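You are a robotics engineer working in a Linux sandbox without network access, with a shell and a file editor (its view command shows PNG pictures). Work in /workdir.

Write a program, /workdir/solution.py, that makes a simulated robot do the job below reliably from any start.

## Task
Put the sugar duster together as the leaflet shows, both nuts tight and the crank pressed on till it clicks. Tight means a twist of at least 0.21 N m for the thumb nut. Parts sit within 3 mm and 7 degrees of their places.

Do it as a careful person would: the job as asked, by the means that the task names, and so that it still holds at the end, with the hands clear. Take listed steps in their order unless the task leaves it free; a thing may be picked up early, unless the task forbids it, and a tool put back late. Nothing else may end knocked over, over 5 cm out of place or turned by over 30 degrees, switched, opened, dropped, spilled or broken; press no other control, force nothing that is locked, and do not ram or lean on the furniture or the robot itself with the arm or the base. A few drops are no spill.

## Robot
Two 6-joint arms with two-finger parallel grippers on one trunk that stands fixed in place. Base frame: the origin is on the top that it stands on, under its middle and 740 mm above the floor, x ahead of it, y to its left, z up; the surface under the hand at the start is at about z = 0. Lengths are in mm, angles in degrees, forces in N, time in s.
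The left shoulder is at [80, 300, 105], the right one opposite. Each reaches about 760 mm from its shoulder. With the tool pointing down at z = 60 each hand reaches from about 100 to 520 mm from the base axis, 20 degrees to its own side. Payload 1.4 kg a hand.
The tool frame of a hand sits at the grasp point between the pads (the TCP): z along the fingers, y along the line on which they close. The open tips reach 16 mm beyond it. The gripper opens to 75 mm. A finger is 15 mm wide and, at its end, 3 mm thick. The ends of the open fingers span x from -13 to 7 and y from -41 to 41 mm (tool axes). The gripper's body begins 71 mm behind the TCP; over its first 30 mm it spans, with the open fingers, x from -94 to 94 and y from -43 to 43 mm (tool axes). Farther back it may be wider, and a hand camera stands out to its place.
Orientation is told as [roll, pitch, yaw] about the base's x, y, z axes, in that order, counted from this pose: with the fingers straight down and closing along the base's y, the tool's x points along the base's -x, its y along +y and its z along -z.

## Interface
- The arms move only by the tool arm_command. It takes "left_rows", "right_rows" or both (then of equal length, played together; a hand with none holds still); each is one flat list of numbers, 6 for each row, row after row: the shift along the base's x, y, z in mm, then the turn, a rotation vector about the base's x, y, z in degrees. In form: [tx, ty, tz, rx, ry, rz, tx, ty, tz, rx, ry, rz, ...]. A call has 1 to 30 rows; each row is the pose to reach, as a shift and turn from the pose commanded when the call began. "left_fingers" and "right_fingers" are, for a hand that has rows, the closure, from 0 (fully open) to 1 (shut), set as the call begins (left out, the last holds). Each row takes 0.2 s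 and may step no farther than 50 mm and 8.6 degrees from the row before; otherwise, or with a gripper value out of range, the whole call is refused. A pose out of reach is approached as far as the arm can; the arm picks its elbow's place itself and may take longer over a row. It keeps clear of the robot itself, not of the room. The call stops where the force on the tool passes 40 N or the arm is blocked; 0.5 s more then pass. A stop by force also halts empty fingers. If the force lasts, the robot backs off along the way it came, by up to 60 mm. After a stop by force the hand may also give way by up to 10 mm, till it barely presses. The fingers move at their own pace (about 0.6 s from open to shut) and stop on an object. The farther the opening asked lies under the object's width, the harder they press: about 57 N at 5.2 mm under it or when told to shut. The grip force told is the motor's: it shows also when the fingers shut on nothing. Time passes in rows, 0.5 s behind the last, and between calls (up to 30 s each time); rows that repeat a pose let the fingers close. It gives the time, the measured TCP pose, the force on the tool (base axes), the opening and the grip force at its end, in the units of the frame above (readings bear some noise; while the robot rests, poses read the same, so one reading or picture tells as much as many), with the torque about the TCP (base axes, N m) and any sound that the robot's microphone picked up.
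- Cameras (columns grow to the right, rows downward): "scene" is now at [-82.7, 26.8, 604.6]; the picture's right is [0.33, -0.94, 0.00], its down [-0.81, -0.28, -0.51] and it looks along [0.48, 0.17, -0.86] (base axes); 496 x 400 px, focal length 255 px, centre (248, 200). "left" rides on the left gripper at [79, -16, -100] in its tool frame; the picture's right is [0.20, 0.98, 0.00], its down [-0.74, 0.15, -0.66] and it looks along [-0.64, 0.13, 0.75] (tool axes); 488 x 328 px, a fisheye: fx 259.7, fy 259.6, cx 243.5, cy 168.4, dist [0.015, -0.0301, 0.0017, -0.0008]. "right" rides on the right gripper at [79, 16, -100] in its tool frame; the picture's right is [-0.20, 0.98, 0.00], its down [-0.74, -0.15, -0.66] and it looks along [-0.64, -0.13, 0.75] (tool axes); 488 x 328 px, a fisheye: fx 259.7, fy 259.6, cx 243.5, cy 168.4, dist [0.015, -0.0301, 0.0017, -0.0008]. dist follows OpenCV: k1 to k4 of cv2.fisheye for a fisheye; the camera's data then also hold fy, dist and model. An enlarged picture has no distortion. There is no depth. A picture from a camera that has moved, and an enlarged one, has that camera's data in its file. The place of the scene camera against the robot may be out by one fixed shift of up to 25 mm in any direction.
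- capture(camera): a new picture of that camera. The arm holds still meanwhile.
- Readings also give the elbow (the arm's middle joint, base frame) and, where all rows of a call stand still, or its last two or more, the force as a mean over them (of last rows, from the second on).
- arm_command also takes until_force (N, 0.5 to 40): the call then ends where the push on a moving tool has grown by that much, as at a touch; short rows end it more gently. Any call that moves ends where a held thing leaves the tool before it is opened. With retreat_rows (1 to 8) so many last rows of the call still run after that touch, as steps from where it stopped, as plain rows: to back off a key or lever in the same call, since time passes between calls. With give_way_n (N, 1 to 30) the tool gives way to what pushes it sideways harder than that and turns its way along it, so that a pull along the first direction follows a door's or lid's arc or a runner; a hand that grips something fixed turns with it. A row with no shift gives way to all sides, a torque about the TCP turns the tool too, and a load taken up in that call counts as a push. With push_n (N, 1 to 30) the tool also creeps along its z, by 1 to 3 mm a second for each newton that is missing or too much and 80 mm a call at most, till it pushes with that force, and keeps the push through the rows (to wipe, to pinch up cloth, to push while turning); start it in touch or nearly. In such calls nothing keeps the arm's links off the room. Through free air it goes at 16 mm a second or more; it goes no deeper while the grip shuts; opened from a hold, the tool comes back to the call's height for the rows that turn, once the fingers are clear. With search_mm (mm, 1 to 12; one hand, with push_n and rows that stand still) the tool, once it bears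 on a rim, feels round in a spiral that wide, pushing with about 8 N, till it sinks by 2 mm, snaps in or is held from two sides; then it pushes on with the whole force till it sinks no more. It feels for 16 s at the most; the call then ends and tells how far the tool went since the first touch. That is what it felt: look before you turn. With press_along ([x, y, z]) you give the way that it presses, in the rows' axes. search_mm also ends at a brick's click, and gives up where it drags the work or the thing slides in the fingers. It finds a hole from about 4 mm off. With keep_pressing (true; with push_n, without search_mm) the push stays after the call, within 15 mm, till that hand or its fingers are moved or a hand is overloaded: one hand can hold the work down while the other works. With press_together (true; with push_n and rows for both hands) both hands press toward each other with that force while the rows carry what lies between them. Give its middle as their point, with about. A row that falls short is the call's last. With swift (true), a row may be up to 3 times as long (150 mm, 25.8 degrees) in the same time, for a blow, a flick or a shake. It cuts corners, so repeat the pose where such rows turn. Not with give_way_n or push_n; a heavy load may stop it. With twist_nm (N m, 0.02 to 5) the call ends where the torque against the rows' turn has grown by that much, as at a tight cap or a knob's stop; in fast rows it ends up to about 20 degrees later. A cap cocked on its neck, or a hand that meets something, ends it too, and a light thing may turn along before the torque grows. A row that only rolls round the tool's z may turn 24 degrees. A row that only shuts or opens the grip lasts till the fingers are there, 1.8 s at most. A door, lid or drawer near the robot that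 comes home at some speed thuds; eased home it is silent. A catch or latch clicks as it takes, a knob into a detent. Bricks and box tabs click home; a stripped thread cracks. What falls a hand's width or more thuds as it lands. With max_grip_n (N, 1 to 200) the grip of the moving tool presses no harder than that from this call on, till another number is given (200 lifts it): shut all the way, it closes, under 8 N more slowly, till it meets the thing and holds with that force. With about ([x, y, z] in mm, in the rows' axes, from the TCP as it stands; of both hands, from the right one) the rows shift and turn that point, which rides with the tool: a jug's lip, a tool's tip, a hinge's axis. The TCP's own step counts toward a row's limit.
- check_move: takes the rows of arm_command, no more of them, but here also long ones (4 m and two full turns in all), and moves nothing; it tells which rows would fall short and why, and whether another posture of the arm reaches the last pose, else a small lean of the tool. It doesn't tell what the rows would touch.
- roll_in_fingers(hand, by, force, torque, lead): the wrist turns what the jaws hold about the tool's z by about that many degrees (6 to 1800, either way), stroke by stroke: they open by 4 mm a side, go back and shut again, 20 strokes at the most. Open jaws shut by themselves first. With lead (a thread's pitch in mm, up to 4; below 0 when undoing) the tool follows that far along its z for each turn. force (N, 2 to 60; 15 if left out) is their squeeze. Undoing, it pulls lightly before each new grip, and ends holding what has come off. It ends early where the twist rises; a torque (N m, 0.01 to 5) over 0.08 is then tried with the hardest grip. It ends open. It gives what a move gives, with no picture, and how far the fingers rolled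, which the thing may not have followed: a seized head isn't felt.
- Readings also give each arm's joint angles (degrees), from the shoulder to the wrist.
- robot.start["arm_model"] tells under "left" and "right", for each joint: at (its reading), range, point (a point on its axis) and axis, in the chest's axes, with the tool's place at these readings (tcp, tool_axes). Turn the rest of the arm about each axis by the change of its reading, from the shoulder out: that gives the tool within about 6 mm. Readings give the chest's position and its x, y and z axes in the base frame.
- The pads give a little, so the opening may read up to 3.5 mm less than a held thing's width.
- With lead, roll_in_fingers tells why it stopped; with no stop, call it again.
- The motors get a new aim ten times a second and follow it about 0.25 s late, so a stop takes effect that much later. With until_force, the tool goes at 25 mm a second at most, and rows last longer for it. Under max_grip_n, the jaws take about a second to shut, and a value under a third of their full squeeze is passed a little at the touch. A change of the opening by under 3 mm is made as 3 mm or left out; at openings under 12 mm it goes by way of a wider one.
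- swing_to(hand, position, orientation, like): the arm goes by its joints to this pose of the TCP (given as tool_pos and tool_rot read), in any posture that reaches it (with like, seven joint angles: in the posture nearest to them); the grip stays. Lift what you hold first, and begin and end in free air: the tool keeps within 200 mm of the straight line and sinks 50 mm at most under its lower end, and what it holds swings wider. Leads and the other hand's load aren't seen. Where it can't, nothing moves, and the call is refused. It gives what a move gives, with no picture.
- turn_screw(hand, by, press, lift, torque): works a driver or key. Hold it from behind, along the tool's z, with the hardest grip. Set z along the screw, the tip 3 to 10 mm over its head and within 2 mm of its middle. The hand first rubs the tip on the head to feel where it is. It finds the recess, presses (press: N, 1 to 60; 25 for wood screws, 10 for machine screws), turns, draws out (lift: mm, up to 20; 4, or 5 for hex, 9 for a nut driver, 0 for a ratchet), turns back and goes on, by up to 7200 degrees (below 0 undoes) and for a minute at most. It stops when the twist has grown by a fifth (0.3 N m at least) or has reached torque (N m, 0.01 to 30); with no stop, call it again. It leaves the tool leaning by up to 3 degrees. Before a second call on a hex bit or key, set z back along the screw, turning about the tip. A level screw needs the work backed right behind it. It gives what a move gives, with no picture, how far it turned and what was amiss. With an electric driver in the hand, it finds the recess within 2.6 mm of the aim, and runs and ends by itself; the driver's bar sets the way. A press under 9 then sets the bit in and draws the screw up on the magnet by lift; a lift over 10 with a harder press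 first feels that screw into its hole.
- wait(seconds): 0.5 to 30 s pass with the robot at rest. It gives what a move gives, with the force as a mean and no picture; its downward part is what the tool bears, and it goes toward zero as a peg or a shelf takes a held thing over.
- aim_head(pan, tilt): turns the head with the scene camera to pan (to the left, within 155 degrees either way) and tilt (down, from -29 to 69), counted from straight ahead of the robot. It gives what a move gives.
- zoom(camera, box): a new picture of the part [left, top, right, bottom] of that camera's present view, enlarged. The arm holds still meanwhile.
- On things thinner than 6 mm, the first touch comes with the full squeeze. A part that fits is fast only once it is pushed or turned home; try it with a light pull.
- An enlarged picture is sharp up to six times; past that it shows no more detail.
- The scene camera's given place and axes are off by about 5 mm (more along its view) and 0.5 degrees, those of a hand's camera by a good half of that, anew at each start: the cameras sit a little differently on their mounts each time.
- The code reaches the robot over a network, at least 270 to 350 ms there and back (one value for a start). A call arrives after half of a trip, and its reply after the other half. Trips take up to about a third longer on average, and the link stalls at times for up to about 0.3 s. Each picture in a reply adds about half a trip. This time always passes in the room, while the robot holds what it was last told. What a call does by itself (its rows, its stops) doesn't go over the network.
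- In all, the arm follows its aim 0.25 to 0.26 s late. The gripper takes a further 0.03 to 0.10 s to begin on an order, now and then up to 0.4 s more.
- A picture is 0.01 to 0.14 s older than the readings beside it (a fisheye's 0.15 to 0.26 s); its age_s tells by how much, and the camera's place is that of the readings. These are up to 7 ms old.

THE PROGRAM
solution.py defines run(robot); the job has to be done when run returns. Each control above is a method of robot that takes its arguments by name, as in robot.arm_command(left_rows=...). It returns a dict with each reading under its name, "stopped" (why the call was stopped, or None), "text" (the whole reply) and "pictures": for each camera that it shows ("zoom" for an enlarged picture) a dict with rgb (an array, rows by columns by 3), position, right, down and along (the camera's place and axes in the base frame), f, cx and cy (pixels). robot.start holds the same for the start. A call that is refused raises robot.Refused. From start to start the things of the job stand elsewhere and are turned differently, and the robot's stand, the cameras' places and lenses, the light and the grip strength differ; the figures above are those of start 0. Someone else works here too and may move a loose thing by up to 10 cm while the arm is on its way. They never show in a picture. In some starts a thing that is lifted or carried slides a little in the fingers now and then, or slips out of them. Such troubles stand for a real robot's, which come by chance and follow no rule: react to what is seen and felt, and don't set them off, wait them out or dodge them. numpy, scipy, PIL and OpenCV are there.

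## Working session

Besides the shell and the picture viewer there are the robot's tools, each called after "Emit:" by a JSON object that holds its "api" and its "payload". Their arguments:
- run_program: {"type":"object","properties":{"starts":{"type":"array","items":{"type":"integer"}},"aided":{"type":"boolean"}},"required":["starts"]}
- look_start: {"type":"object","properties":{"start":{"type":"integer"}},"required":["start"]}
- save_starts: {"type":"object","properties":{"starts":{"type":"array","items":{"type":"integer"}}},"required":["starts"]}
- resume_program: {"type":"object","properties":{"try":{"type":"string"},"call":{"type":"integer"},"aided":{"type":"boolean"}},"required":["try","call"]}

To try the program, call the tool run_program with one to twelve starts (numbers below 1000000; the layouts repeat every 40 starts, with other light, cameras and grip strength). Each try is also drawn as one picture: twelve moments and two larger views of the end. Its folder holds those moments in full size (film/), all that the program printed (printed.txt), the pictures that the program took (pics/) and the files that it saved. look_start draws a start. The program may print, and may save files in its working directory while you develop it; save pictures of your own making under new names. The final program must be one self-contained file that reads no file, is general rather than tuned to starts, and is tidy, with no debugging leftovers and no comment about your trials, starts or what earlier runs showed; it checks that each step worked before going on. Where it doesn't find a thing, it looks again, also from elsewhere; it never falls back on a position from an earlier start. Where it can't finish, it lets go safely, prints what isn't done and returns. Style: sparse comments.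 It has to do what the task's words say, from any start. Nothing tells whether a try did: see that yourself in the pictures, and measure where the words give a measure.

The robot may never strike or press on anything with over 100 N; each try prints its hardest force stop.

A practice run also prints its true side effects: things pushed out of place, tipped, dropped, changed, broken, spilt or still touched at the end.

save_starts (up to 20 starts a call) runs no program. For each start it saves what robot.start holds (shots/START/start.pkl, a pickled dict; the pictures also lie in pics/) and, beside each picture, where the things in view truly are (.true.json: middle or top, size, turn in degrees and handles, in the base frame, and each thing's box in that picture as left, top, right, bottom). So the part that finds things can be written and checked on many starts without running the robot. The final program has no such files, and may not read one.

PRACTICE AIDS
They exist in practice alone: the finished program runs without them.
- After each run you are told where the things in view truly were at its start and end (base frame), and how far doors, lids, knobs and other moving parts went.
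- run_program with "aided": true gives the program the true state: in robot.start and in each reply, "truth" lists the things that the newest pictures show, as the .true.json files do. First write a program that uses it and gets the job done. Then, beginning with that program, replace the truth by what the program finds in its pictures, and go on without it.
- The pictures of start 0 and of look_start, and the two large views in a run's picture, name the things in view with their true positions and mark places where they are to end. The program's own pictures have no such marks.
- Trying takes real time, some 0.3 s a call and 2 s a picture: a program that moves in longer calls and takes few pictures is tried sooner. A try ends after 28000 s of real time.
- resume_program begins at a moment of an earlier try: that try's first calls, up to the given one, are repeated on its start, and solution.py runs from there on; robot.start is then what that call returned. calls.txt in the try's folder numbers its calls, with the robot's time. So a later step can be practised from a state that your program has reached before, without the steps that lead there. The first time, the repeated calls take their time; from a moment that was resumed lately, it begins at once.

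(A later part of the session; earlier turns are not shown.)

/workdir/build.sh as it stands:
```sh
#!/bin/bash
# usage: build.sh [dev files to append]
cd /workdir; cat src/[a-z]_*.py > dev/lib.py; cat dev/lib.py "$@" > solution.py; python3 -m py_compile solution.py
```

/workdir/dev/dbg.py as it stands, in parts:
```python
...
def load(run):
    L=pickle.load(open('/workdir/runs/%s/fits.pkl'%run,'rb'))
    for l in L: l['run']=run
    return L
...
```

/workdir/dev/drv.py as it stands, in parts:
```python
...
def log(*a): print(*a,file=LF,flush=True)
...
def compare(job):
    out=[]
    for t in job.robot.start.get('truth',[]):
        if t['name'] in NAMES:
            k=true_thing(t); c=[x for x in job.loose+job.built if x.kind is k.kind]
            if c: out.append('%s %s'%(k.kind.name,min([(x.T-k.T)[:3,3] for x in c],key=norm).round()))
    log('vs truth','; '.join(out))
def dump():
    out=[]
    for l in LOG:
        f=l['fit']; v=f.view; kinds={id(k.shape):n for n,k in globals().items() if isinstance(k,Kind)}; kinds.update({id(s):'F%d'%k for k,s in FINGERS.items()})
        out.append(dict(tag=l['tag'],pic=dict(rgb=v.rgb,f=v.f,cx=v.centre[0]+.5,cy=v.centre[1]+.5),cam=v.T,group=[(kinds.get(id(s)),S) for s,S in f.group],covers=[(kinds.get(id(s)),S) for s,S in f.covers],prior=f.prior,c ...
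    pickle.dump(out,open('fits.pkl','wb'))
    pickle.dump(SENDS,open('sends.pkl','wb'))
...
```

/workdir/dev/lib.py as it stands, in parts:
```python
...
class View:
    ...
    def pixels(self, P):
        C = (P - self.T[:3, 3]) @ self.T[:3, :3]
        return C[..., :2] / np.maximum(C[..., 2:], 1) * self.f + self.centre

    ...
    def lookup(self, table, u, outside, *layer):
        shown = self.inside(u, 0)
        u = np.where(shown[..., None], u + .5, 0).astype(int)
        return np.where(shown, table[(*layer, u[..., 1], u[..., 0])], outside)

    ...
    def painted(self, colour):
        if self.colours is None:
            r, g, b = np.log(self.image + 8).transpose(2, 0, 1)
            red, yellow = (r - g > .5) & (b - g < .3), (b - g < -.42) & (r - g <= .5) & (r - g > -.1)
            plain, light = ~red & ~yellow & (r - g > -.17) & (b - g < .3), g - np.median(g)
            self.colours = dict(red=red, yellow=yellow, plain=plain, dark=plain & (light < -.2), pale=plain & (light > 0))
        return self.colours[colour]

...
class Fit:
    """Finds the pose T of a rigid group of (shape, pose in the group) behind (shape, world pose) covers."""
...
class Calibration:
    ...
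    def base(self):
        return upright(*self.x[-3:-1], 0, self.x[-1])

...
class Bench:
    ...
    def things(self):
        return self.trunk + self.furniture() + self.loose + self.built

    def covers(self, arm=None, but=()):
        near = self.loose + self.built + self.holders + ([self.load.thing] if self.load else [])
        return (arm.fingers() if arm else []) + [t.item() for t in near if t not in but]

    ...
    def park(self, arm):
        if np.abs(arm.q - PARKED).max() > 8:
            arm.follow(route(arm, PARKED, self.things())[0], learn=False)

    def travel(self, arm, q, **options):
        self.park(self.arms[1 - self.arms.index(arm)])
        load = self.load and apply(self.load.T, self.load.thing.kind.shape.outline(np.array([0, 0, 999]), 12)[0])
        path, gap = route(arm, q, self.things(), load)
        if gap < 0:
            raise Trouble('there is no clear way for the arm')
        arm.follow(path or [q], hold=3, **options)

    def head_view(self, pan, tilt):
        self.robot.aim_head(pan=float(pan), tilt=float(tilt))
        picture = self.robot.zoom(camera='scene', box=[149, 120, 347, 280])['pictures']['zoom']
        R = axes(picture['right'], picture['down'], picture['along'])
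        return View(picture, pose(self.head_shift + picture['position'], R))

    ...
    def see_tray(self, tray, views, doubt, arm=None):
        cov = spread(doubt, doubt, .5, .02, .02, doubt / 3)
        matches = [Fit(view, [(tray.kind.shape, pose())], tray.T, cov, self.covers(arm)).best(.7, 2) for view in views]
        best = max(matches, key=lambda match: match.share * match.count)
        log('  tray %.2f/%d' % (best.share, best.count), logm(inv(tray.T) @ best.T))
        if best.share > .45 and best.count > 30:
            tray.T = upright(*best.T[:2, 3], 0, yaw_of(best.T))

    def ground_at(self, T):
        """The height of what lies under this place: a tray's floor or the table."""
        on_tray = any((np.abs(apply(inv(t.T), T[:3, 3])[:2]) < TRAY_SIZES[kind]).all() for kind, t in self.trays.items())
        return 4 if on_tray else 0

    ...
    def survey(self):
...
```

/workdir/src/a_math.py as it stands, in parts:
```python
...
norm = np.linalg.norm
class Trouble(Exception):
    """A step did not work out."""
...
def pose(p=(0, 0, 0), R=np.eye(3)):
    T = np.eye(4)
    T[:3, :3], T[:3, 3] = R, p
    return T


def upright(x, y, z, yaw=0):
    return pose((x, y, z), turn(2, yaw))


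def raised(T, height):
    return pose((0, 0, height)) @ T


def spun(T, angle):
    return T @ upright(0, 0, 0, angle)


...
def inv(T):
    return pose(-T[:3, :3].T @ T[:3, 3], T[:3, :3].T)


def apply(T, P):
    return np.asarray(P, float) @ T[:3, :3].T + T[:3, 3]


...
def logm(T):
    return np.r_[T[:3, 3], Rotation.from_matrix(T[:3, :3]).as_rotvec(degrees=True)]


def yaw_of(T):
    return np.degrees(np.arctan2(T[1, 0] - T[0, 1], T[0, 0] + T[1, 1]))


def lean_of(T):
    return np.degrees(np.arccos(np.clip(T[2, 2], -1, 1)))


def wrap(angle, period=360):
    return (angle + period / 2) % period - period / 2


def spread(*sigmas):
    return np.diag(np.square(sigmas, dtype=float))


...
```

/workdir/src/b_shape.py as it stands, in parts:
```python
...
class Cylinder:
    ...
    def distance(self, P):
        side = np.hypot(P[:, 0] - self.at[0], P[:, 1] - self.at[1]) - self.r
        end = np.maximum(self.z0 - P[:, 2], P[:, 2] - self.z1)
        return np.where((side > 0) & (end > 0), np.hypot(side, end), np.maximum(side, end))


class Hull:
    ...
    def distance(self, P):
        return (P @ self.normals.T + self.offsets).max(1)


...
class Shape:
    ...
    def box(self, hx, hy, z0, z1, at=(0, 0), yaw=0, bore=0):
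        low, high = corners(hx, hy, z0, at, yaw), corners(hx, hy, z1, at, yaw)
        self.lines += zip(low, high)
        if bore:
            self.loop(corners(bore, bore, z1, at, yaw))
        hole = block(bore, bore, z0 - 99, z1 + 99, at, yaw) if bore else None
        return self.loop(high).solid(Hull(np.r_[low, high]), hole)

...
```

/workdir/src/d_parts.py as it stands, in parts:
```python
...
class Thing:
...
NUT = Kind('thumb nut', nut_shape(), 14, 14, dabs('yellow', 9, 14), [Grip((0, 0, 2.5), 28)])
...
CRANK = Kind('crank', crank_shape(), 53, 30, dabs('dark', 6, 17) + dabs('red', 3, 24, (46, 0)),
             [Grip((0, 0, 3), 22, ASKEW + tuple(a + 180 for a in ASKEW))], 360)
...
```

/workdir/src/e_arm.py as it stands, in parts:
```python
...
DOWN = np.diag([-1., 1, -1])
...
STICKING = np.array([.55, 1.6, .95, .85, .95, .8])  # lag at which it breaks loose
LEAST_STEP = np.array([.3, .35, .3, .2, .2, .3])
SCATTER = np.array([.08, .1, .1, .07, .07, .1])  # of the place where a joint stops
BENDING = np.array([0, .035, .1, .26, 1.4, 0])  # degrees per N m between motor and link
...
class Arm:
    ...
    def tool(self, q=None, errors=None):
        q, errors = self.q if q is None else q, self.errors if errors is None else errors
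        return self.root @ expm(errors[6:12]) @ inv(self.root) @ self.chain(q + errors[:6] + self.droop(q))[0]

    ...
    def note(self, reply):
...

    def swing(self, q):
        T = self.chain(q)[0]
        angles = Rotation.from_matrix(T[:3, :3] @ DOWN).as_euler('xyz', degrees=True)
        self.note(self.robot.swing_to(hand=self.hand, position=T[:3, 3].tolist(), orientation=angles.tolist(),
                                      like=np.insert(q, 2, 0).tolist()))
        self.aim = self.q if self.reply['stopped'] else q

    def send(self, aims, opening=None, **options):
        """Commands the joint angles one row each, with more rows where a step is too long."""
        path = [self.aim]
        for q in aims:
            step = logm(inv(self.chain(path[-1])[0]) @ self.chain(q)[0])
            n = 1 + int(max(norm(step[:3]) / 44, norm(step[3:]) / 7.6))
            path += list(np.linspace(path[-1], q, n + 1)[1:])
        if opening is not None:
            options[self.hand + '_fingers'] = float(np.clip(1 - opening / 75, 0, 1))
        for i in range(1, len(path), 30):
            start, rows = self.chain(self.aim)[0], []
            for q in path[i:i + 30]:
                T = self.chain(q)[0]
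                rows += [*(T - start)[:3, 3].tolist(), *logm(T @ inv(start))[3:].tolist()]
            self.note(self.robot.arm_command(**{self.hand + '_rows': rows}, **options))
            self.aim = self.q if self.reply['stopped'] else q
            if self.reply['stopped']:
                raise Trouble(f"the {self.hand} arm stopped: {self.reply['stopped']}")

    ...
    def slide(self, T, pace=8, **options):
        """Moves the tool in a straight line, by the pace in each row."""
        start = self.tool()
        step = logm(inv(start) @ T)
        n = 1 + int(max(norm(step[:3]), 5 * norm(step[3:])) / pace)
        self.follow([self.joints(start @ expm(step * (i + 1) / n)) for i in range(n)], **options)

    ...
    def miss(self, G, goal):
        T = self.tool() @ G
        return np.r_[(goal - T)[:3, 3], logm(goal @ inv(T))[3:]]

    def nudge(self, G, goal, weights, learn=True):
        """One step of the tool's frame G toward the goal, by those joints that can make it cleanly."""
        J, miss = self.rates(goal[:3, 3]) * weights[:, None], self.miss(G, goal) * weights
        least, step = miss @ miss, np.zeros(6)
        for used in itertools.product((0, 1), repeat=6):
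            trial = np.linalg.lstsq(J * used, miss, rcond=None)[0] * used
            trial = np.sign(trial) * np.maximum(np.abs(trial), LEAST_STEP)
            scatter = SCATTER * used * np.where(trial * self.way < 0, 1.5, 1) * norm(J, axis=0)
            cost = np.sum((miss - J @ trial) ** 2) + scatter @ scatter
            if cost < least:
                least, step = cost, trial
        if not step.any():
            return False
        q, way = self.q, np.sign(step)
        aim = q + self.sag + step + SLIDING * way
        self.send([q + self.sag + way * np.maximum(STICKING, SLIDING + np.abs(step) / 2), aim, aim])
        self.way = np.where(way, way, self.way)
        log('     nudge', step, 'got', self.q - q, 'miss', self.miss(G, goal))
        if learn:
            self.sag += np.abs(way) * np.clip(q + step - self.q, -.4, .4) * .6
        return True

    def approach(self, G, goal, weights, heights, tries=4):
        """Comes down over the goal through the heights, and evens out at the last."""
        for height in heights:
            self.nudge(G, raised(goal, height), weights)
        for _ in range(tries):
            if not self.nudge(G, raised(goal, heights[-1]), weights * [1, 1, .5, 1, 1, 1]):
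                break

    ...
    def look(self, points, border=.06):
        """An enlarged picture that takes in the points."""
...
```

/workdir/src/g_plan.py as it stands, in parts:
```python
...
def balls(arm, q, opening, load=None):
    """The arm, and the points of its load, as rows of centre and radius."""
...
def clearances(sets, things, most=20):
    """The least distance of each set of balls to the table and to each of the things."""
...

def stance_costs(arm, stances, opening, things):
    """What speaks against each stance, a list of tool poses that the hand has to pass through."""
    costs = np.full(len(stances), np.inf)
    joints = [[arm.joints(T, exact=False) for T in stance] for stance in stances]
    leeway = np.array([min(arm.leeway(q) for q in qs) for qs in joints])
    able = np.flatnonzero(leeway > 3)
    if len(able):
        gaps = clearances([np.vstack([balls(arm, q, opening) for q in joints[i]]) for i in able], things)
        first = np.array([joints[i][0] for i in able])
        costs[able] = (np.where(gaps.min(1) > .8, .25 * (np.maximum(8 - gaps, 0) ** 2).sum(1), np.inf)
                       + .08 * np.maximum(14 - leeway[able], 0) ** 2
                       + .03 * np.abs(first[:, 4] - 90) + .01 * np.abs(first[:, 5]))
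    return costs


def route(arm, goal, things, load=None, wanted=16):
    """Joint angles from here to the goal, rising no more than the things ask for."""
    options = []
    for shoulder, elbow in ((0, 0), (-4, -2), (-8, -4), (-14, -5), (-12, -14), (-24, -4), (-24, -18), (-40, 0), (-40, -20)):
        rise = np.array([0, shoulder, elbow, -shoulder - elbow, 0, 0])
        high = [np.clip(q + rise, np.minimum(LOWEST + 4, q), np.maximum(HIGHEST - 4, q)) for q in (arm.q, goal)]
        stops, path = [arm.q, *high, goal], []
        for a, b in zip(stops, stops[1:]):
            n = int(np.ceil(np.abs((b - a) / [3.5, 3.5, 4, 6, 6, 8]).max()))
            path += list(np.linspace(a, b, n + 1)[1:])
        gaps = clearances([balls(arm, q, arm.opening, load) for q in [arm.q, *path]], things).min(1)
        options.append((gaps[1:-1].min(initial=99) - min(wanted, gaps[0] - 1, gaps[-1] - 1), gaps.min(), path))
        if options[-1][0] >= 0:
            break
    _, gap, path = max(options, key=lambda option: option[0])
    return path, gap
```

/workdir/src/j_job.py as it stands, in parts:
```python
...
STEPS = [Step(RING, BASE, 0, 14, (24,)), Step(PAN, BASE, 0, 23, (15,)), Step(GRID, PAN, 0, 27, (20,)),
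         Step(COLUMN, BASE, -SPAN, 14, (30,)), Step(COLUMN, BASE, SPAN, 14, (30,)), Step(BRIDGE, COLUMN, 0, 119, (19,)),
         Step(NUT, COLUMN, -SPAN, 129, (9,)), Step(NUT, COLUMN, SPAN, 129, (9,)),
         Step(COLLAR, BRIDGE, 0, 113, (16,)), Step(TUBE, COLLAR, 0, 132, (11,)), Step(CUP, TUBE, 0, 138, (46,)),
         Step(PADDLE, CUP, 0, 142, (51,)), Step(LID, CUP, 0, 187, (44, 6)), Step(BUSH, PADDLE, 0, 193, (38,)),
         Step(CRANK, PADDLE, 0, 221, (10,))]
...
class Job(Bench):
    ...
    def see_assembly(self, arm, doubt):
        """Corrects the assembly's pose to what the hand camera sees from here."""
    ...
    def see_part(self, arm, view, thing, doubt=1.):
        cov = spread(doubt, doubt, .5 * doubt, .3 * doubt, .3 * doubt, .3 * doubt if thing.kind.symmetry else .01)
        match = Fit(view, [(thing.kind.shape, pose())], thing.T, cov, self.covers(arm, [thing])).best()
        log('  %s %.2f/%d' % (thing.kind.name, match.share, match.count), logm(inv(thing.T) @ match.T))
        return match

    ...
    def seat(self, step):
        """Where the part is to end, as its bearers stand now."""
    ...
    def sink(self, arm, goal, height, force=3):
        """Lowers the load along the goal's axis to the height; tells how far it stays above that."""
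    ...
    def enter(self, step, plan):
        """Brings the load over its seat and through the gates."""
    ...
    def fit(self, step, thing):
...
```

```bash
cd /workdir && cat src/j_job.py dev/drv.py dev/e8.py dev/e9.py dev/dbg.py
```

```text
# ---------------------------------------------------------------- the job

TILTS = (0, 8, 15, 22, 27, 31, 35, 39, 43, 48)


@dataclass
class Step:
    """A part's seat in the base's frame, and the heights over it at which the part has to find an opening."""
    kind: Kind
    on: Kind
    x: float
    z: float
    gates: tuple


STEPS = [Step(RING, BASE, 0, 14, (24,)), Step(PAN, BASE, 0, 23, (15,)), Step(GRID, PAN, 0, 27, (20,)),
         Step(COLUMN, BASE, -SPAN, 14, (30,)), Step(COLUMN, BASE, SPAN, 14, (30,)), Step(BRIDGE, COLUMN, 0, 119, (19,)),
         Step(NUT, COLUMN, -SPAN, 129, (9,)), Step(NUT, COLUMN, SPAN, 129, (9,)),
         Step(COLLAR, BRIDGE, 0, 113, (16,)), Step(TUBE, COLLAR, 0, 132, (11,)), Step(CUP, TUBE, 0, 138, (46,)),
         Step(PADDLE, CUP, 0, 142, (51,)), Step(LID, CUP, 0, 187, (44, 6)), Step(BUSH, PADDLE, 0, 193, (38,)),
         Step(CRANK, PADDLE, 0, 221, (10,))]


@dataclass
class Plan:
    cost: float
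    arm: Arm
    grip: Grip
    tool: np.ndarray  # in the frame of the part
    opening: float
    pick_turn: float
    seat: np.ndarray


@dataclass
class Load:
    thing: Thing
    width: float
    T: np.ndarray  # in the frame of the tool


def turns(kind):
    return np.arange(0, 360, kind.symmetry or 15)


def hover_height(kind, grip):
    return kind.height - grip.at[2] + 26


class Job(Bench):
    def plan(self, thing, seats, rise):
        """The best way for one hand to take the thing to one of the seats, coming down from the rise."""
        kind, things, best = thing.kind, self.things(), None
        others = [t for t in things if t is not thing]
        for arm, grip, tilt in itertools.product(self.arms, kind.grips, TILTS):
            for azimuth in grip.azimuths:
                G, cost = grip.tool(azimuth, tilt), .12 * abs(tilt - 15) + .05 * abs(wrap(azimuth, 180))
                if best and cost > best.cost:
                    continue
                place = stance_costs(arm, [[raised(S @ G, h) for h in (0, rise + 14)] for S in seats],
                                     grip.width + 8, others)
                cost += place.min()
                for room, price in ((18, 0), (9, 5)):
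                    if cost + price >= (best.cost if best else np.inf):
                        break
                    opening, up = min(grip.width + room, 75), hover_height(kind, grip)
                    pick = stance_costs(arm, [[raised(spun(thing.T, a) @ G, h) for h in (0, up / 2, up)]
                                              for a in turns(kind)], opening, things) + cost + price
                    if pick.min() < (best.cost if best else np.inf):
                        best = Plan(pick.min(), arm, grip, G, opening, turns(kind)[pick.argmin()], seats[place.argmin()])
        return best

    def spot(self, arm, thing, doubt):
        view = arm.look(thing.box(2.5 * doubt))
        cov = spread(doubt, doubt, 1.5, .3, .3, doubt if thing.kind.symmetry else .01)
        return Fit(view, [(thing.kind.shape, pose())], thing.T, cov, self.covers(arm, [thing])).best()

    def pick(self, thing, plan):
        arm, kind = plan.arm, thing.kind
        up, G = hover_height(kind, plan.grip), inv(plan.tool)
        weights = np.array([.6, .6, .6, .4, .4, .5 if kind.symmetry else .1])

        def goal():
            return upright(*thing.T[:3, 3], yaw_of(thing.T) + plan.pick_turn)

        self.travel(arm, arm.joints(raised(goal(), up) @ plan.tool), opening=plan.opening)
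        for doubt, heights in ((7, [up - 14]), (2, [up - 18])):
            match = self.spot(arm, thing, doubt)
            log('  spot %.2f' % match.share, logm(inv(thing.T) @ match.T))
            if match.share < .45:
                raise Trouble(f'the {kind.name} is not where it was seen')
            thing.T = match.T
            arm.approach(G, goal(), weights, heights, 1)
        if up > 30:
            arm.slide(raised(goal(), 5) @ plan.tool, 5)
        arm.approach(G, goal(), weights, [0], 2)
        log('  at grip', arm.miss(G, goal()))
        self.load = Load(thing, plan.grip.width, inv(arm.tool()) @ spun(thing.T, plan.pick_turn))
        self.loose.remove(thing)
        arm.grip(0, max_grip_n=kind.squeeze)
        log('  opening', arm.opening)
        if not plan.grip.width - 6 < arm.opening < plan.grip.width + 2:
            raise Trouble(f'the {kind.name} was not caught (opening {arm.opening})')
        arm.slide(raised(arm.tool(), 32), 5)

    def see_load(self, arm, view, doubt=1.):
        load, kind = self.load, self.load.thing.kind
        load.thing.T = arm.tool() @ load.T
        cov = spread(*[1.5 * doubt] * 3, doubt, doubt, 1.5 * doubt if kind.symmetry else .01)
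        match = Fit(view, [(kind.shape, pose())], load.thing.T, cov, self.covers(arm, [load.thing])).best()
        log('  load %.2f/%d' % (match.share, match.count), logm(inv(load.thing.T) @ match.T))
        load.thing.T, load.T = match.T, inv(arm.tool()) @ match.T
        return match

    def see_assembly(self, arm, doubt):
        """Corrects the assembly's pose to what the hand camera sees from here."""
        view = arm.look(np.vstack([apply(self.base.T, corners(125, 75, 14)), self.built[-1].box()]), .05)
        group = [(t.kind.shape, inv(self.base.T) @ t.T) for t in self.built]
        level = upright(*self.base.T[:2, 3], 0, yaw_of(self.base.T))
        match = Fit(view, group, level, spread(doubt, doubt, 1.2, .25, .25, .4 * doubt), self.covers(arm, self.built)).best()
        log('  assembly %.2f/%d' % (match.share, match.count), logm(inv(level) @ match.T))
        if match.share < .5:
            raise Trouble('the base is not where it was seen')
        self.move_assembly(match.T)

    def see_part(self, arm, view, thing, doubt=1.):
        cov = spread(doubt, doubt, .5 * doubt, .3 * doubt, .3 * doubt, .3 * doubt if thing.kind.symmetry else .01)
        match = Fit(view, [(thing.kind.shape, pose())], thing.T, cov, self.covers(arm, [thing])).best()
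        log('  %s %.2f/%d' % (thing.kind.name, match.share, match.count), logm(inv(thing.T) @ match.T))
        return match

    def bearers(self, step):
        things = [t for t in self.built if t.kind is step.on]
        if step.kind is NUT:
            return [min(things, key=lambda t: norm(t.T[:3, 3] - apply(self.base.T, [step.x, 0, 0])))]
        return things

    def seat(self, step):
        """Where the part is to end, as its bearers stand now."""
        seat = self.base.T @ pose((step.x, 0, step.z))
        if step.on is not BASE:
            tops = np.array([apply(inv(seat) @ t.T, [0, 0, t.kind.height]) for t in self.bearers(step)])
            yaw = wrap(np.degrees(np.arctan2(*(tops[1] - tops[0])[1::-1])), 180) if len(tops) == 2 else 0
            seat = seat @ upright(*tops.mean(0)[:2], 0, yaw)
        return seat

    def sight_seat(self, arm, step, wide):
        load = self.load
        load.thing.T = arm.tool() @ load.T
        if wide:
            self.see_assembly(arm, 3)
        bearers = [] if step.on is BASE else self.bearers(step)
        mouth = Thing(step.kind, raised(self.seat(step), step.gates[-1] - 15))
        view = arm.look(np.r_[load.thing.box(3), mouth.box(3)], .03)
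        self.see_load(arm, view)
        for thing in bearers:
            match = self.see_part(arm, view, thing)
            if match.share > .5 and match.count > 40:
                thing.T = match.T

    def wiggle(self, arm, aim, size):
        """Shakes the wrist round the aim, less and less."""
        t = np.arange(12) * np.pi / 2.5
        fade = size * np.linspace(1, .4, len(t))[:, None]
        shake = np.c_[np.zeros((len(t), 3)), np.cos(t), 1.2 * np.sin(t), 2 * np.cos(t + .8)] * fade
        arm.send([*(aim + shake), aim])

    def sink(self, arm, goal, height, force=3):
        """Lowers the load along the goal's axis to the height; tells how far it stays above that."""
        G = self.load.T
        arm.slide(raised(goal, height - 1) @ inv(G), 3, learn=False)
        for size in (0, 1.6, 2.4):
            short = -arm.miss(G, raised(goal, height))[2]
            log('  sink to', height, 'short %.2f' % short, arm.miss(G, raised(goal, height)), arm.force)
            if short < 1.2:
                break
            here = arm.joints(raised(goal, height + short) @ inv(G))
            way = np.sign(arm.rates(goal[:3, 3])[2]) * [0, -1, -1, 0, 0, 0]
            aim = here + arm.sag + SLIDING * way + arm.lead(goal[:3, 3], force)
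            if size:
                self.wiggle(arm, aim, size)
            else:
                arm.send([aim] * 3)
            arm.slide(raised(goal, height - 1) @ inv(G), 3, learn=False) if -arm.miss(G, raised(goal, height))[2] < short - 1.5 else None
        return -arm.miss(G, raised(goal, height))[2]

    def enter(self, step, plan):
        """Brings the load over its seat and through the gates."""
        arm, load, kind = plan.arm, self.load, step.kind
        yaw = yaw_of(inv(self.seat(step)) @ plan.seat)
        weights = np.array([1, 1, .35, .4, .4, 1.7 if kind is BRIDGE else .4 if kind.symmetry else .1])
        self.travel(arm, arm.joints(raised(plan.seat, step.gates[0] + 16) @ inv(load.T)))
        self.sight_seat(arm, step, True)
        for gate in step.gates:
            for attempt in range(4):
                goal = spun(self.seat(step), yaw)
                arm.slide(raised(goal, gate + 11) @ inv(load.T), 4)
                self.sight_seat(arm, step, attempt > 0)
                goal = spun(self.seat(step), yaw)
                arm.approach(load.T, raised(goal, gate), weights, (6.5, 2.5))
                log('  over gate', arm.miss(load.T, raised(goal, gate)))
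                arm.nudge(load.T, raised(goal, gate - 4), weights, learn=False)
                if kind is NUT or self.sink(arm, goal, gate - 5) < 2.2:
                    break
                arm.slide(raised(arm.tool(), 15), 4)
            else:
                raise Trouble(f'the {kind.name} does not go in')
        return goal

    def release(self, plan, height):
        arm, thing = plan.arm, self.load.thing
        thing.T = arm.tool() @ self.load.T
        arm.send([arm.q + arm.sag] * 2, opening=plan.opening, max_grip_n=200)
        self.load = None
        arm.slide(raised(arm.tool(), height), 5)

    def fit(self, step, thing):
        seat = self.seat(step)
        seats = [spun(seat, a) for a in (turns(step.kind) if step.kind is not CRANK else (0, 180))]
        plan = self.plan(thing, seats, step.gates[0])
        if not plan:
            raise Trouble(f'no hand can take the {step.kind.name} to its place')
        arm = plan.arm
        log(step.kind.name, arm.hand, 'cost %.1f' % plan.cost, 'tilt %.0f' % lean_of(plan.tool @ pose(R=DOWN)), plan.opening, arm.reply['time_s'])
        self.pick(thing, plan)
        self.see_load(arm, arm.look(Thing(thing.kind, arm.tool() @ self.load.T).box(4)), 2)
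        goal = self.enter(step, plan)
        if step.kind is NUT:
            raise Trouble('nut')
        self.sink(arm, goal, 0)
        self.release(plan, hover_height(step.kind, plan.grip) - 8)
        self.built.append(thing)
        thing.T = goal
        self.see_assembly(arm, 2)
        thing.T = self.see_part(arm, arm.look(thing.box(4)), thing, 3).T
        log('  PLACED', logm(inv(self.base.T) @ thing.T))
import pickle,time,traceback
np.set_printoptions(precision=2,suppress=True,linewidth=170)
LF=open('log.txt','w')
def log(*a): print(*a,file=LF,flush=True)
LOG=[]; T0=time.time()
_best=Fit.best
def _b(self,*a,**k):
    m=_best(self,*a,**k)
    if TAG[0]: LOG.append(dict(fit=self,m=m,tag=TAG[0]))
    return m
Fit.best=_b; TAG=['']
NAMES={'bearing ring':RING,'catch pan':PAN,'wire grid':GRID,'square column':COLUMN,'hopper bridge':BRIDGE,'thumb nut':NUT,'spout collar':COLLAR,'hopper tube':TUBE,'sieve cup':CUP,'stirring paddle':PADDLE,'hopper lid':LID,'shaft bush':BUSH,'crank handle':CRANK,'duster base':BASE}
def true_thing(t):
    k=NAMES[t['name']]; T=upright(*t['centre'][:2],t['foot_top_z'][0],t['yaw'])
    return Thing(k,T@pose((-21,0,0)) if k is CRANK else T)
SENDS=[]; _send=Arm.send
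def _s(self,aims,*a,**k):
    q0=self.q; a0=self.aim
    try: _send(self,aims,*a,**k)
    finally: SENDS.append(dict(hand=self.hand,q0=q0,a0=a0,aims=np.array(aims),q=self.q,sag=self.sag.copy(),tag=TAG[0],F=self.force,M=self.torque,t=self.reply['time_s'],opening=self.opening))
Arm.send=_s
def compare(job):
    out=[]
    for t in job.robot.start.get('truth',[]):
        if t['name'] in NAMES:
            k=true_thing(t); c=[x for x in job.loose+job.built if x.kind is k.kind]
            if c: out.append('%s %s'%(k.kind.name,min([(x.T-k.T)[:3,3] for x in c],key=norm).round()))
    log('vs truth','; '.join(out))
def dump():
    out=[]
    for l in LOG:
        f=l['fit']; v=f.view; kinds={id(k.shape):n for n,k in globals().items() if isinstance(k,Kind)}; kinds.update({id(s):'F%d'%k for k,s in FINGERS.items()})
        out.append(dict(tag=l['tag'],pic=dict(rgb=v.rgb,f=v.f,cx=v.centre[0]+.5,cy=v.centre[1]+.5),cam=v.T,group=[(kinds.get(id(s)),S) for s,S in f.group],covers=[(kinds.get(id(s)),S) for s,S in f.covers],prior=f.prior,cov=f.cov,T=l['m'].T,share=l['m'].share,count=l['m'].count))
    pickle.dump(out,open('fits.pkl','wb'))
    pickle.dump(SENDS,open('sends.pkl','wb'))
def dump_views(job): pickle.dump([(dict(rgb=v.rgb,f=v.f,cx=v.centre[0]+.5,cy=v.centre[1]+.5),v.T) for v in job.views],open('views.pkl','wb'))
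def run(robot):
    job=Job(robot); truth_survey(job)
    try:
        for step in STEPS:
            if step.kind is NUT: continue
            TAG[0]=step.kind.name; seat=job.seat(step)
            thing=min([t for t in job.loose if t.kind is step.kind],key=lambda t:norm(t.T[:3,3]-seat[:3,3]))
            job.fit(step,thing); dump()
    except Exception as e: print(TAG[0],repr(e)); log(traceback.format_exc())
    dump(); print('cpu %.0f'%time.process_time())
def run(robot):
    job=Job(robot)
    try:
        job.survey(); compare(job); print('missing',[k.name for k in job.missing()])
    except Exception as e: print(repr(e)); log(traceback.format_exc())
    dump(); dump_views(job); print('cpu %.0f'%time.process_time())
    pickle.dump(dict(loose=[(t.kind.name,t.T) for t in job.loose],furn=[(t.kind.name,t.T) for t in job.furniture()],base=job.base and job.base.T,errors=[a.errors for a in job.arms]),open('world.pkl','wb'))
import numpy as np, cv2
from PIL import Image
import lib
from lib import *
LAST=[]
_best=lib.Fit.best
def best(self,*a,**k):
    m=_best(self,*a,**k); LAST.append((self,m)); return m
lib.Fit.best=best
def picture(view,fits,scale=2,prior=False):
    im=cv2.resize((255*(view.rgb/255.)**.7).astype(np.uint8),None,fx=scale,fy=scale,interpolation=cv2.INTER_CUBIC)
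    for f,m in fits:
        P,D=f.visible(m.T,5)
        if len(P)==0: continue
        u,n=view.across(apply(m.T,P),D@m.T[:3,:3].T); off,_=view.edges_near(u,n,2)
        for p,e in zip(u,np.abs(off).min(1)):
            cv2.circle(im,tuple(np.round(((p+.5)*scale-.5)*16).astype(int)),12,(0,255,0) if e<1 else (255,0,255),-1,cv2.LINE_AA,4)
    return im
def sheet(ims,cols,out='/workdir/m1.png'):
    h=max(i.shape[0] for i in ims); w=max(i.shape[1] for i in ims); W=np.zeros((h*((len(ims)+cols-1)//cols),w*cols,3),np.uint8)
    for k,i in enumerate(ims): W[k//cols*h:k//cols*h+i.shape[0],k%cols*w:k%cols*w+i.shape[1]]=i
    Image.fromarray(W).save(out)
import pickle
np.set_printoptions(precision=2,suppress=True,linewidth=170)
def shape_of(n): return FINGERS[int(n[1:])] if n[0]=='F' and n[1] in '-1' else getattr(lib,n).shape
def load(run):
    L=pickle.load(open('/workdir/runs/%s/fits.pkl'%run,'rb'))
    for l in L: l['run']=run
    return L
def rebuild(l):
    v=View(l['pic'],l['cam']); return Fit(v,[(shape_of(n),S) for n,S in l['group'] if n],l['prior'],l['cov'],[(shape_of(n),S) for n,S in l['covers'] if n])
def show(L,cols=4,scale=1,refit=False):
    ims=[];last=None
    for l in L:
        f=rebuild(l); m=f.best() if refit else Match(l['T'],l['share'],l['count']); txt='%s %.2f/%d'%(l['group'][0][0],m.share,m.count)
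        if last is not None and last is l['pic']['rgb']: fits.append((f,m)); ims.pop(); label+=' '+txt
        else: fits=[(f,m)]; label=l['tag']+' '+txt
        im=picture(f.view,fits,scale); cv2.putText(im,label,(3,14),0,.45,(0,0,0),3); cv2.putText(im,label,(3,14),0,.45,(255,255,0),1); ims.append(im); last=l['pic']['rgb']
    sheet(ims,cols)
```

View /workdir/start0/pics/000_scene.png

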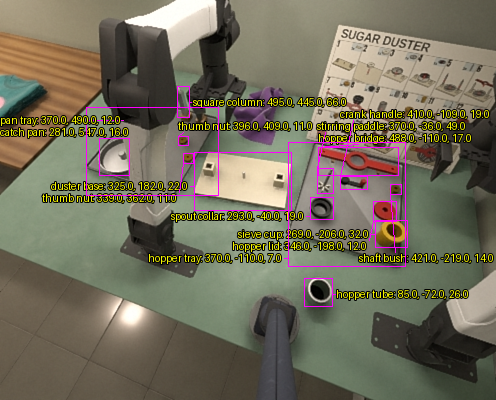

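```bash
cd /workdir && python3 - <<'E'
import re
p='src/g_plan.py'; s=open(p).read()
a=s.index('def stance_costs'); b=s.index('def route')
s=s[:a]+'''def stance_costs(arm, stances, openings, things):
    """What speaks against each stance: tool poses to pass through, with the fingers working at the first."""
    costs = np.full(len(stances), np.inf)
    joints = [[arm.joints(T, exact=False) for T in stance] for stance in stances]
    leeway = np.array([min(arm.leeway(q) for q in qs) for qs in joints])
    able = np.flatnonzero(leeway > 3)
    if len(able):
        sweep = np.linspace(*openings, 4)[:-1]
        gaps = clearances([np.vstack([balls(arm, q, openings[1]) for q in joints[i]]
                                     + [balls(arm, joints[i][0], opening) for opening in sweep]) for i in able], things)
        first = np.array([joints[i][0] for i in able])
        costs[able] = (np.where(gaps.min(1) > .8, .25 * (np.maximum(8 - gaps, 0) ** 2).sum(1), np.inf)
                       + .08 * np.maximum(14 - leeway[able], 0) ** 2
                       + .03 * np.abs(first[:, 4] - 90) + .01 * np.abs(first[:, 5]))
    return costs


'''+s[b:]
open(p,'w').write(s)
p='src/e_arm.py'; s=open(p).read()
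s=s.replace("LEAST_STEP = np.array([.3, .35, .3, .2, .2, .3])","LEAST_STEP = np.array([.3, .6, .3, .2, .2, .3])").replace("SCATTER = np.array([.08, .1, .1, .07, .07, .1])","SCATTER = np.array([.08, .25, .12, .07, .07, .1])")
s=s.replace("cost = np.sum((miss - J @ trial) ** 2) + scatter @ scatter","cost = np.sum((miss - J @ trial) ** 2) + scatter @ scatter + .03 * sum(used)")
a=s.index('    def swing'); b=s.index('    def send')
s=s[:a]+s[b:]
open(p,'w').write(s)
E
cat >> dev/drv.py <<'E'
import os,io,glob
KINDS={n:k for n,k in list(globals().items()) if isinstance(k,Kind)}
class _P(pickle.Pickler):
    def persistent_id(self,o):
        if isinstance(o,Kind): return 'K'+[n for n,k in KINDS.items() if k is o][0]
        if o is ROBOT[0]: return 'R'
        if isinstance(o,(Arm,Thing,Load,Calibration,Grip,Plan)): return None
class _U(pickle.Unpickler):
    def persistent_load(self,p): return ROBOT[0] if p=='R' else KINDS[p[1:]]
    def find_class(self,m,n): return globals()[n] if n in ('Arm','Thing','Load','Calibration','Grip','Plan','Job','Step') else super().find_class(m,n)
ROBOT=[None]
def _plain(o,memo):
    if id(o) in memo: return ('ref',memo[id(o)])
    if isinstance(o,Kind): return ('K',[n for n,k in KINDS.items() if k is o][0])
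    if o is ROBOT[0]: return ('R',)
    if isinstance(o,View): return ('v',None)
    if isinstance(o,(Arm,Thing,Load,Calibration,Grip,Plan,Bench)):
        memo[id(o)]=len(memo); i=memo[id(o)]
        return ('o',type(o).__name__,i,{k:_plain(v,memo) for k,v in o.__dict__.items() if k not in('views',)})
    if isinstance(o,(list,tuple)): return ('l',type(o).__name__,[_plain(v,memo) for v in o])
    if isinstance(o,dict) and 'pictures' not in o and 'rgb' not in o: return ('d',[(_plain(k,memo),_plain(v,memo)) for k,v in o.items()])
    if isinstance(o,dict): return ('v',{k:v for k,v in o.items() if k not in('pictures','rgb','truth')})
    return ('v',o)
def _rich(p,memo):
    t=p[0]
    if t=='ref': return memo[p[1]]
    if t=='K': return KINDS[p[1]]
    if t=='R': return ROBOT[0]
    if t=='v': return p[1]
    if t=='l': return (list if p[1]=='list' else tuple)(_rich(v,memo) for v in p[2])
    if t=='d': return {_rich(k,memo):_rich(v,memo) for k,v in p[1]}
    o=memo[p[2]]=object.__new__(globals()[p[1]])
    for k,v in p[3].items(): setattr(o,k,_rich(v,memo))
    return o
def now(job): return max(a.reply['time_s'] for a in job.arms)
def checkpoint(job,tag):
    ROBOT[0]=job.robot; r=job.robot.wait(seconds=.5)
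    for a in job.arms: a.note(r)
    pickle.dump(_plain(job,{}),open('ck_%.1f.pkl'%r['time_s'],'wb')); log('CHECKPOINT',tag,r['time_s'])
def restore(robot):
    ROBOT[0]=robot; t=robot.start['time_s']
    if t<1: return None
    src=open('/workdir/dev/resume.txt').read().strip()
    f=min(glob.glob('/workdir/runs/%s/ck_*.pkl'%src),key=lambda f:abs(float(f.split('ck_')[1][:-4])-t))
    log('RESTORED',f,t); job=_rich(pickle.load(open(f,'rb')),{}); job.views=[]
    for a in job.arms: a.note(robot.start)
    return job
E
python3 - <<'E'
p='/workdir/dev/drv.py'; s=open(p).read()
a=s.index('class _P('); b=s.index('ROBOT=[None]')
open(p,'w').write(s[:a]+s[b:])
E
head -5 runs/016_start15/calls.txt | cut -c1-200; python3 - <<'E'
import json,glob
for n in range(20):
    t=json.load(open(glob.glob(f'/workdir/shots/{n}/pics/*scene.true.json')[0]))
    t=t if isinstance(t,list) else t.get('things',t)
    d={x['name']:x for x in t}
    print(n,*[f"{k.split()[-1][:4]}{'T' if 'tray' in k else ''}({d[k]['centre'][0]:.0f},{d[k]['centre'][1]:.0f},{d[k]['yaw']:.0f})" for k in('duster base','pan tray','hopper tray') if k in d])
E
```

```text
1 5.5 s arm_command
2 11.4 s arm_command
3 13.1 s aim_head
4 13.4 s zoom
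5 15.2 s aim_head
0 base(325,182,-82) trayT(370,490,-90) trayT(370,-110,-90)
1 base(346,91,-98)
2 base(321,183,-102) trayT(370,490,-90) trayT(370,-110,-90)
3 base(353,97,-89)
4 base(373,-40,175)
5 base(374,-134,-51)
6 base(376,-213,-108)
7 base(390,173,178) trayT(364,474,-86)
8 base(344,93,-92) trayT(370,-210,-90)
9 base(369,190,21)
10 base(380,93,-139)
11 base(326,188,-77) trayT(370,-110,-90)
12 base(395,-209,156)
13 base(286,144,-93)
14 base(299,74,-87)
15 base(346,-217,176)
16 base(354,178,-98)
17 base(362,-180,-174)
18 base(373,187,-148)
19 base(349,85,-86) trayT(379,384,-88)
```

```bash
cd /workdir && python3 - <<'E'
p='src/j_job.py'; s=open(p).read()
a=s.index('TILTS = '); b=s.index('@dataclass\nclass Step')
s=s[:a]+s[b:]
a=s.index('@dataclass\nclass Plan'); b=s.index('    def see_assembly')
s=s[:a]+'class Job(Hands):\n'+s[b:]
a=s.index('    def release'); 
s=s[:a]+'''    def fit(self, step, thing):
        seats = [spun(self.seat(step), a) for a in (turns(step.kind) if step.kind is not CRANK else (0, 180))]
        plan = self.fetch(thing, seats, step.gates[0])
        arm = plan.arm
        goal = self.enter(step, plan)
        if step.kind is NUT:
            return self.screw(step, plan, goal)
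        self.sink(arm, goal, 0)
        self.release(plan)
        self.built.append(thing)
        thing.T = goal
        self.see_assembly(arm, 2)
        thing.T = self.see_part(arm, arm.look(thing.box(4)), thing, 3).T
        log('  PLACED', logm(inv(self.base.T) @ thing.T))
'''
open(p,'w').write(s)
E
cat > src/i_hands.py <<'E'
# ---------------------------------------------------------------- picking up and putting down

TILTS = (0, 8, 15, 22, 27, 31, 35, 39, 43, 48)


@dataclass
class Plan:
    cost: float
    arm: Arm
    grip: Grip
    tool: np.ndarray  # in the frame of the part
    opening: float
    pick_turn: float
    seat: np.ndarray

    def hold(self, thing):
        """The part's pose, turned by its symmetry as the hand is to take it."""
        return upright(*thing.T[:3, 3], yaw_of(thing.T) + self.pick_turn)


@dataclass
class Load:
    thing: Thing
    width: float
    T: np.ndarray  # in the frame of the tool


def turns(kind):
    return np.arange(0, 360, kind.symmetry or 15)


def hover_height(kind, grip):
    return kind.height - grip.at[2] + 26


class Hands(Bench):
    def plan(self, thing, seats, rise, arms, staying=0):
        """The best way for one hand to take the thing to one of the seats, coming down from the rise."""
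        kind, best = thing.kind, None
        others = [t for t in self.things() if t.kind.shape is not kind.shape or norm((t.T - thing.T)[:3, 3]) > 1]
        for arm, grip, tilt in itertools.product(arms, kind.grips, TILTS):
            for azimuth in grip.azimuths:
                G, cost = grip.tool(azimuth, tilt), .12 * abs(tilt - 15) + .05 * abs(wrap(azimuth, 180))
                if best and cost > best.cost:
                    continue
                place = stance_costs(arm, [[raised(S @ G, h) for h in (0, rise + 14)] for S in seats],
                                     (grip.width, min(grip.width + 9, 75)), others)
                cost += place.min()
                for room, price in ((18, 0), (9, 5)):
                    if cost + price >= (best.cost if best else np.inf):
                        break
                    opening, up = min(grip.width + room, 75), hover_height(kind, grip)
                    stances = [[raised(spun(thing.T, a) @ G, h) for h in (0, up / 2, up)] for a in turns(kind)]
                    pick = stance_costs(arm, stances, (grip.width, opening), others) + cost + price
                    pick += staying * np.array([min(norm(logm(inv(arm.tool()) @ s[2])[3:]), 30) for s in stances])
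                    if pick.min() < (best.cost if best else np.inf):
                        best = Plan(pick.min(), arm, grip, G, opening, turns(kind)[pick.argmin()], seats[place.argmin()])
        return best

    def spot(self, arm, view, thing, doubt):
        """Corrects a standing thing's pose by the view, and tells whether it is there."""
        cov = spread(doubt, doubt, 1.5, .3, .3, doubt if thing.kind.symmetry else .01)
        match = Fit(view, [(thing.kind.shape, pose())], thing.T, cov, self.covers(arm, [thing])).best()
        log('  spot', thing.kind.name, '%.2f/%d' % (match.share, match.count), logm(inv(thing.T) @ match.T))
        if match.share > .5 and match.count > 25:
            thing.T = match.T
            return True
        return False

    def look_round(self, arm, thing):
        """Corrects the poses of the thing, its neighbours and its tray."""
        view = arm.look(thing.box(45))
        if not self.spot(arm, view, thing, 7):
            raise Trouble(f'the {thing.kind.name} is not where it was seen')
        for other in self.loose:
            if other is not thing and norm((other.T - thing.T)[:2, 3]) < other.kind.radius + thing.kind.radius + 45:
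                self.spot(arm, view, other, 3)
        for tray in self.trays.values():
            if tray.kind.shape.distance(apply(inv(tray.T), thing.T[None, :3, 3]))[0] < thing.kind.radius + 45:
                self.see_tray(tray, [view], 3, arm)

    def hover(self, thing, plan):
        up = hover_height(thing.kind, plan.grip)
        self.travel(plan.arm, plan.arm.joints(raised(plan.hold(thing), up) @ plan.tool), opening=plan.opening)

    def take(self, thing, seats, rise, plan):
        """Picks the thing up, by the plan or one that is better after a close look."""
        self.hover(thing, plan)
        self.look_round(plan.arm, thing)
        plan = self.plan(thing, seats, rise, [plan.arm], .2)
        if not plan:
            raise Trouble(f'the {thing.kind.name} cannot be taken as planned')
        arm, kind, G = plan.arm, thing.kind, inv(plan.tool)
        log(kind.name, arm.hand, 'cost %.1f' % plan.cost, 'tilt %.0f' % lean_of(plan.tool @ pose(R=DOWN)), plan.opening, arm.reply['time_s'])
        up, weights = hover_height(kind, plan.grip), np.array([.6, .6, .6, .4, .4, .5 if kind.symmetry else .1])
        if norm(arm.miss(G, raised(plan.hold(thing), up))[3:]) > 5 or arm.opening > plan.opening + 3:
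            self.hover(thing, plan)
        arm.slide(raised(plan.hold(thing), up - 15) @ plan.tool, 4)
        if not self.spot(arm, arm.look(thing.box(6)), thing, 2):
            raise Trouble(f'the {kind.name} is not where it was seen')
        arm.approach(G, plan.hold(thing), weights, [up - 19], 1)
        if up > 30:
            arm.slide(raised(plan.hold(thing), 5) @ plan.tool, 5)
        arm.approach(G, plan.hold(thing), weights, [0], 1)
        log('  at grip', arm.miss(G, plan.hold(thing)))
        self.load = Load(thing, plan.grip.width, inv(arm.tool()) @ spun(thing.T, plan.pick_turn))
        self.loose.remove(thing)
        arm.grip(0, max_grip_n=kind.squeeze)
        log('  opening', arm.opening, plan.grip.width)
        if not plan.grip.width - 6 < arm.opening < plan.grip.width + 1:
            raise Trouble(f'the {kind.name} was not caught')
        arm.slide(raised(arm.tool(), 32), 5)
        self.see_load(arm, arm.look(Thing(kind, arm.tool() @ self.load.T).box(4)), 2)
        return plan

    def see_load(self, arm, view, doubt=1.):
        load, kind = self.load, self.load.thing.kind
        load.thing.T = arm.tool() @ load.T
        cov = spread(*[1.5 * doubt] * 3, doubt, doubt, 1.5 * doubt if kind.symmetry else .01)
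        match = Fit(view, [(kind.shape, pose())], load.thing.T, cov, self.covers(arm, [load.thing])).best()
        log('  load %.2f/%d' % (match.share, match.count), logm(inv(load.thing.T) @ match.T))
        load.thing.T, load.T = match.T, inv(arm.tool()) @ match.T
        return match

    def release(self, plan):
        arm, thing = plan.arm, self.load.thing
        thing.T = arm.tool() @ self.load.T
        arm.send([arm.q + arm.sag] * 2, opening=min(plan.grip.width + 9, 75), max_grip_n=200)
        self.load = None
        arm.slide(raised(arm.tool(), hover_height(thing.kind, plan.grip) - 8), 5)

    def free_spots(self, kind):
        """Bare places between the arms, those within easy reach of both first."""
        for arm in self.arms:
            self.park(arm)
        spots = []
        for view in self.head_view(0, 47), self.head_view(0, 68):
            logs = np.log(view.image + 8)
            tint = logs - logs.mean(2, keepdims=True) * .85
            near = view.lookup(np.arange(tint[..., 0].size).reshape(tint.shape[:2]), view.pixels(
                np.mgrid[100:600:10, -300:300:10, 0:1].reshape(3, -1).T), -1)
            table = np.median(tint.reshape(-1, 3)[near[near >= 0]][~view.painted('plain').ravel()[near[near >= 0]]], axis=0)
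            bare = norm(tint - table, axis=2) < .14
            for x, y in itertools.product(range(130, 480, 20), range(-300, 301, 20)):
                T = upright(x, y, 0)
                T[2, 3] = self.ground_at(T)
                disc = np.vstack([Thing(kind, T).box(border)[::2] for border in np.linspace(-kind.radius, 22, 6)])
                room = min(t.kind.shape.distance(apply(inv(t.T), disc + [0, 0, 4])).min() for t in self.things())
                if room > 3 and (T[2, 3] or view.lookup(bare, view.pixels(disc), False).mean() > .95):
                    spots.append((max(norm((T - arm.root)[:2, 3]) for arm in self.arms) - 2 * min(room, 20), T))
        return [T for _, T in sorted(spots, key=lambda spot: spot[0])]

    def relay(self, thing, seats, rise):
        """Sets the thing down where a hand can take it on to its seat."""
        kind, tried = thing.kind, []
        for spot in self.free_spots(kind):
            if len(tried) > 11 or any(norm((spot - T)[:2, 3]) < 45 for T in tried):
                continue
            tried.append(spot)
            self.loose.remove(thing)
            rests = [spun(spot, a) for a in range(0, kind.symmetry or 1, 30)]
            onward = [self.plan(Thing(kind, T), seats, rise, self.arms) for T in rests]
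            self.loose.append(thing)
            rests = [spun(T, a) for T, plan in zip(rests, onward) if plan and plan.cost < 25 for a in turns(kind)]
            plan = rests and self.plan(thing, rests, 10, self.arms)
            if plan:
                log('relay', kind.name, spot[:3, 3])
                plan = self.take(thing, rests, 10, plan)
                return self.put_down(plan)
        raise Trouble(f'no hand can take the {kind.name} to its place')

    def put_down(self, plan):
        arm, load = plan.arm, self.load
        self.travel(arm, arm.joints(raised(plan.seat, 24) @ inv(load.T)))
        self.see_load(arm, arm.look(Thing(load.thing.kind, arm.tool() @ load.T).box(4)))
        arm.slide(raised(plan.seat, 6) @ inv(load.T), 4)
        arm.approach(load.T, plan.seat, np.array([.1, .1, .3, .5, .5, .05]), [3], 1)
        arm.slide(raised(plan.seat, -2.5) @ inv(load.T), 2, learn=False)
        log('  put down', arm.miss(load.T, plan.seat))
        self.release(plan)
        load.thing.T = plan.seat
        self.loose.append(load.thing)
        self.spot(arm, arm.look(load.thing.box(8)), load.thing, 3)

    def fetch(self, thing, seats, rise):
        """Gets the thing into a hand that can bring it to one of the seats."""
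        plan = self.plan(thing, seats, rise, self.arms)
        if not plan:
            self.relay(thing, seats, rise)
            plan = self.plan(thing, seats, rise, self.arms)
        if not plan:
            raise Trouble(f'no hand can take the {thing.kind.name} to its place')
        return self.take(thing, seats, rise, plan)


E
cat > dev/e8.py <<'E'
def run(robot):
    job=restore(robot)
    try:
        if not job:
            job=Job(robot); job.survey(); compare(job); checkpoint(job,'survey')
        for step in STEPS[len(job.built)-1:]:
            if step.kind is STOP: break
            TAG[0]=step.kind.name; seat=job.seat(step)
            thing=min([t for t in job.loose if t.kind is step.kind],key=lambda t:norm(t.T[:3,3]-seat[:3,3]))
            job.fit(step,thing); dump(); checkpoint(job,step.kind.name)
    except Exception as e: print(TAG[0],repr(e)); log(traceback.format_exc())
    dump(); print('cpu %.0f'%time.process_time())
STOP=NUT
E
./build.sh dev/drv.py dev/e8.py
```

```text
(no output)
```

Emit:
{"api": "run_program", "payload": {"starts": [3], "aided": true}}

```text
start 3: the program ran to its end; ended at 148 s after 49 calls; force stops 0; side effects: none; picture: runs/017_start3/film.png
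truly, at the start (base frame, mm): duster base middle [353.0, 97.0, 22.0], turned -89.0 degrees; bearing ring middle [170.0, 285.0, 5.0], turned 141.0 degrees; catch pan middle [300.0, 431.0, 16.0], turned -101.0 degrees; wire grid middle [453.0, 451.0, 17.0], turned -89.0 degrees; hopper bridge middle [488.0, -210.0, 17.0], turned -90.0 degrees; square column middle [501.0, 346.0, 66.0], turned -89.0 degrees; square column middle [502.0, 291.0, 66.0], turned -89.0 degrees; spout collar middle [304.0, -379.0, 15.0], turned 44.0 degrees; hopper tube middle [177.0, -322.0, 26.0], turned -166.0 degrees; sieve cup middle [103.0, -130.0, 28.0], turned 90.0 degrees; stirring paddle middle [352.0, -97.0, 49.0], turned -84.0 degrees; hopper lid middle [333.0, -198.0, 12.0], turned 81.0 degrees; shaft bush middle [425.0, -279.0, 14.0], turned -70.0 degrees; thumb nut middle [332.0, 320.0, 11.0], turned -89.0 degrees; thumb nut middle [445.0, 362.0, 11.0], turned -179.0 degrees; crank handle middle [407.0, -156.0, 19.0], turned -71.0 degrees
truly, at the end (base frame, mm): duster base middle [353.0, 97.0, 22.0], turned -89.0 degrees; bearing ring middle [170.0, 285.0, 5.0], turned 141.0 degrees; catch pan middle [300.0, 431.0, 16.0], turned -101.0 degrees; wire grid middle [453.0, 451.0, 17.0], turned -89.0 degrees; hopper bridge middle [488.0, -210.0, 17.0], turned -90.0 degrees; square column middle [501.0, 346.0, 66.0], turned -89.0 degrees; square column middle [502.0, 291.0, 66.0], turned -89.0 degrees; spout collar middle [304.0, -379.0, 15.0], turned 44.0 degrees; hopper tube middle [177.0, -322.0, 26.0], turned -166.0 degrees; sieve cup middle [103.0, -130.0, 28.0], turned 90.0 degrees; stirring paddle middle [352.0, -97.0, 49.0], turned -84.0 degrees; hopper lid middle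 [333.0, -198.0, 12.0], turned 81.0 degrees; shaft bush middle [425.0, -279.0, 14.0], turned -70.0 degrees; thumb nut middle [332.0, 320.0, 11.0], turned -89.0 degrees; thumb nut middle [445.0, 362.0, 11.0], turned -179.0 degrees; crank handle middle [407.0, -156.0, 19.0], turned -71.0 degrees
bearing ring Trouble('no hand can take the bearing ring to its place')
cpu 57
```

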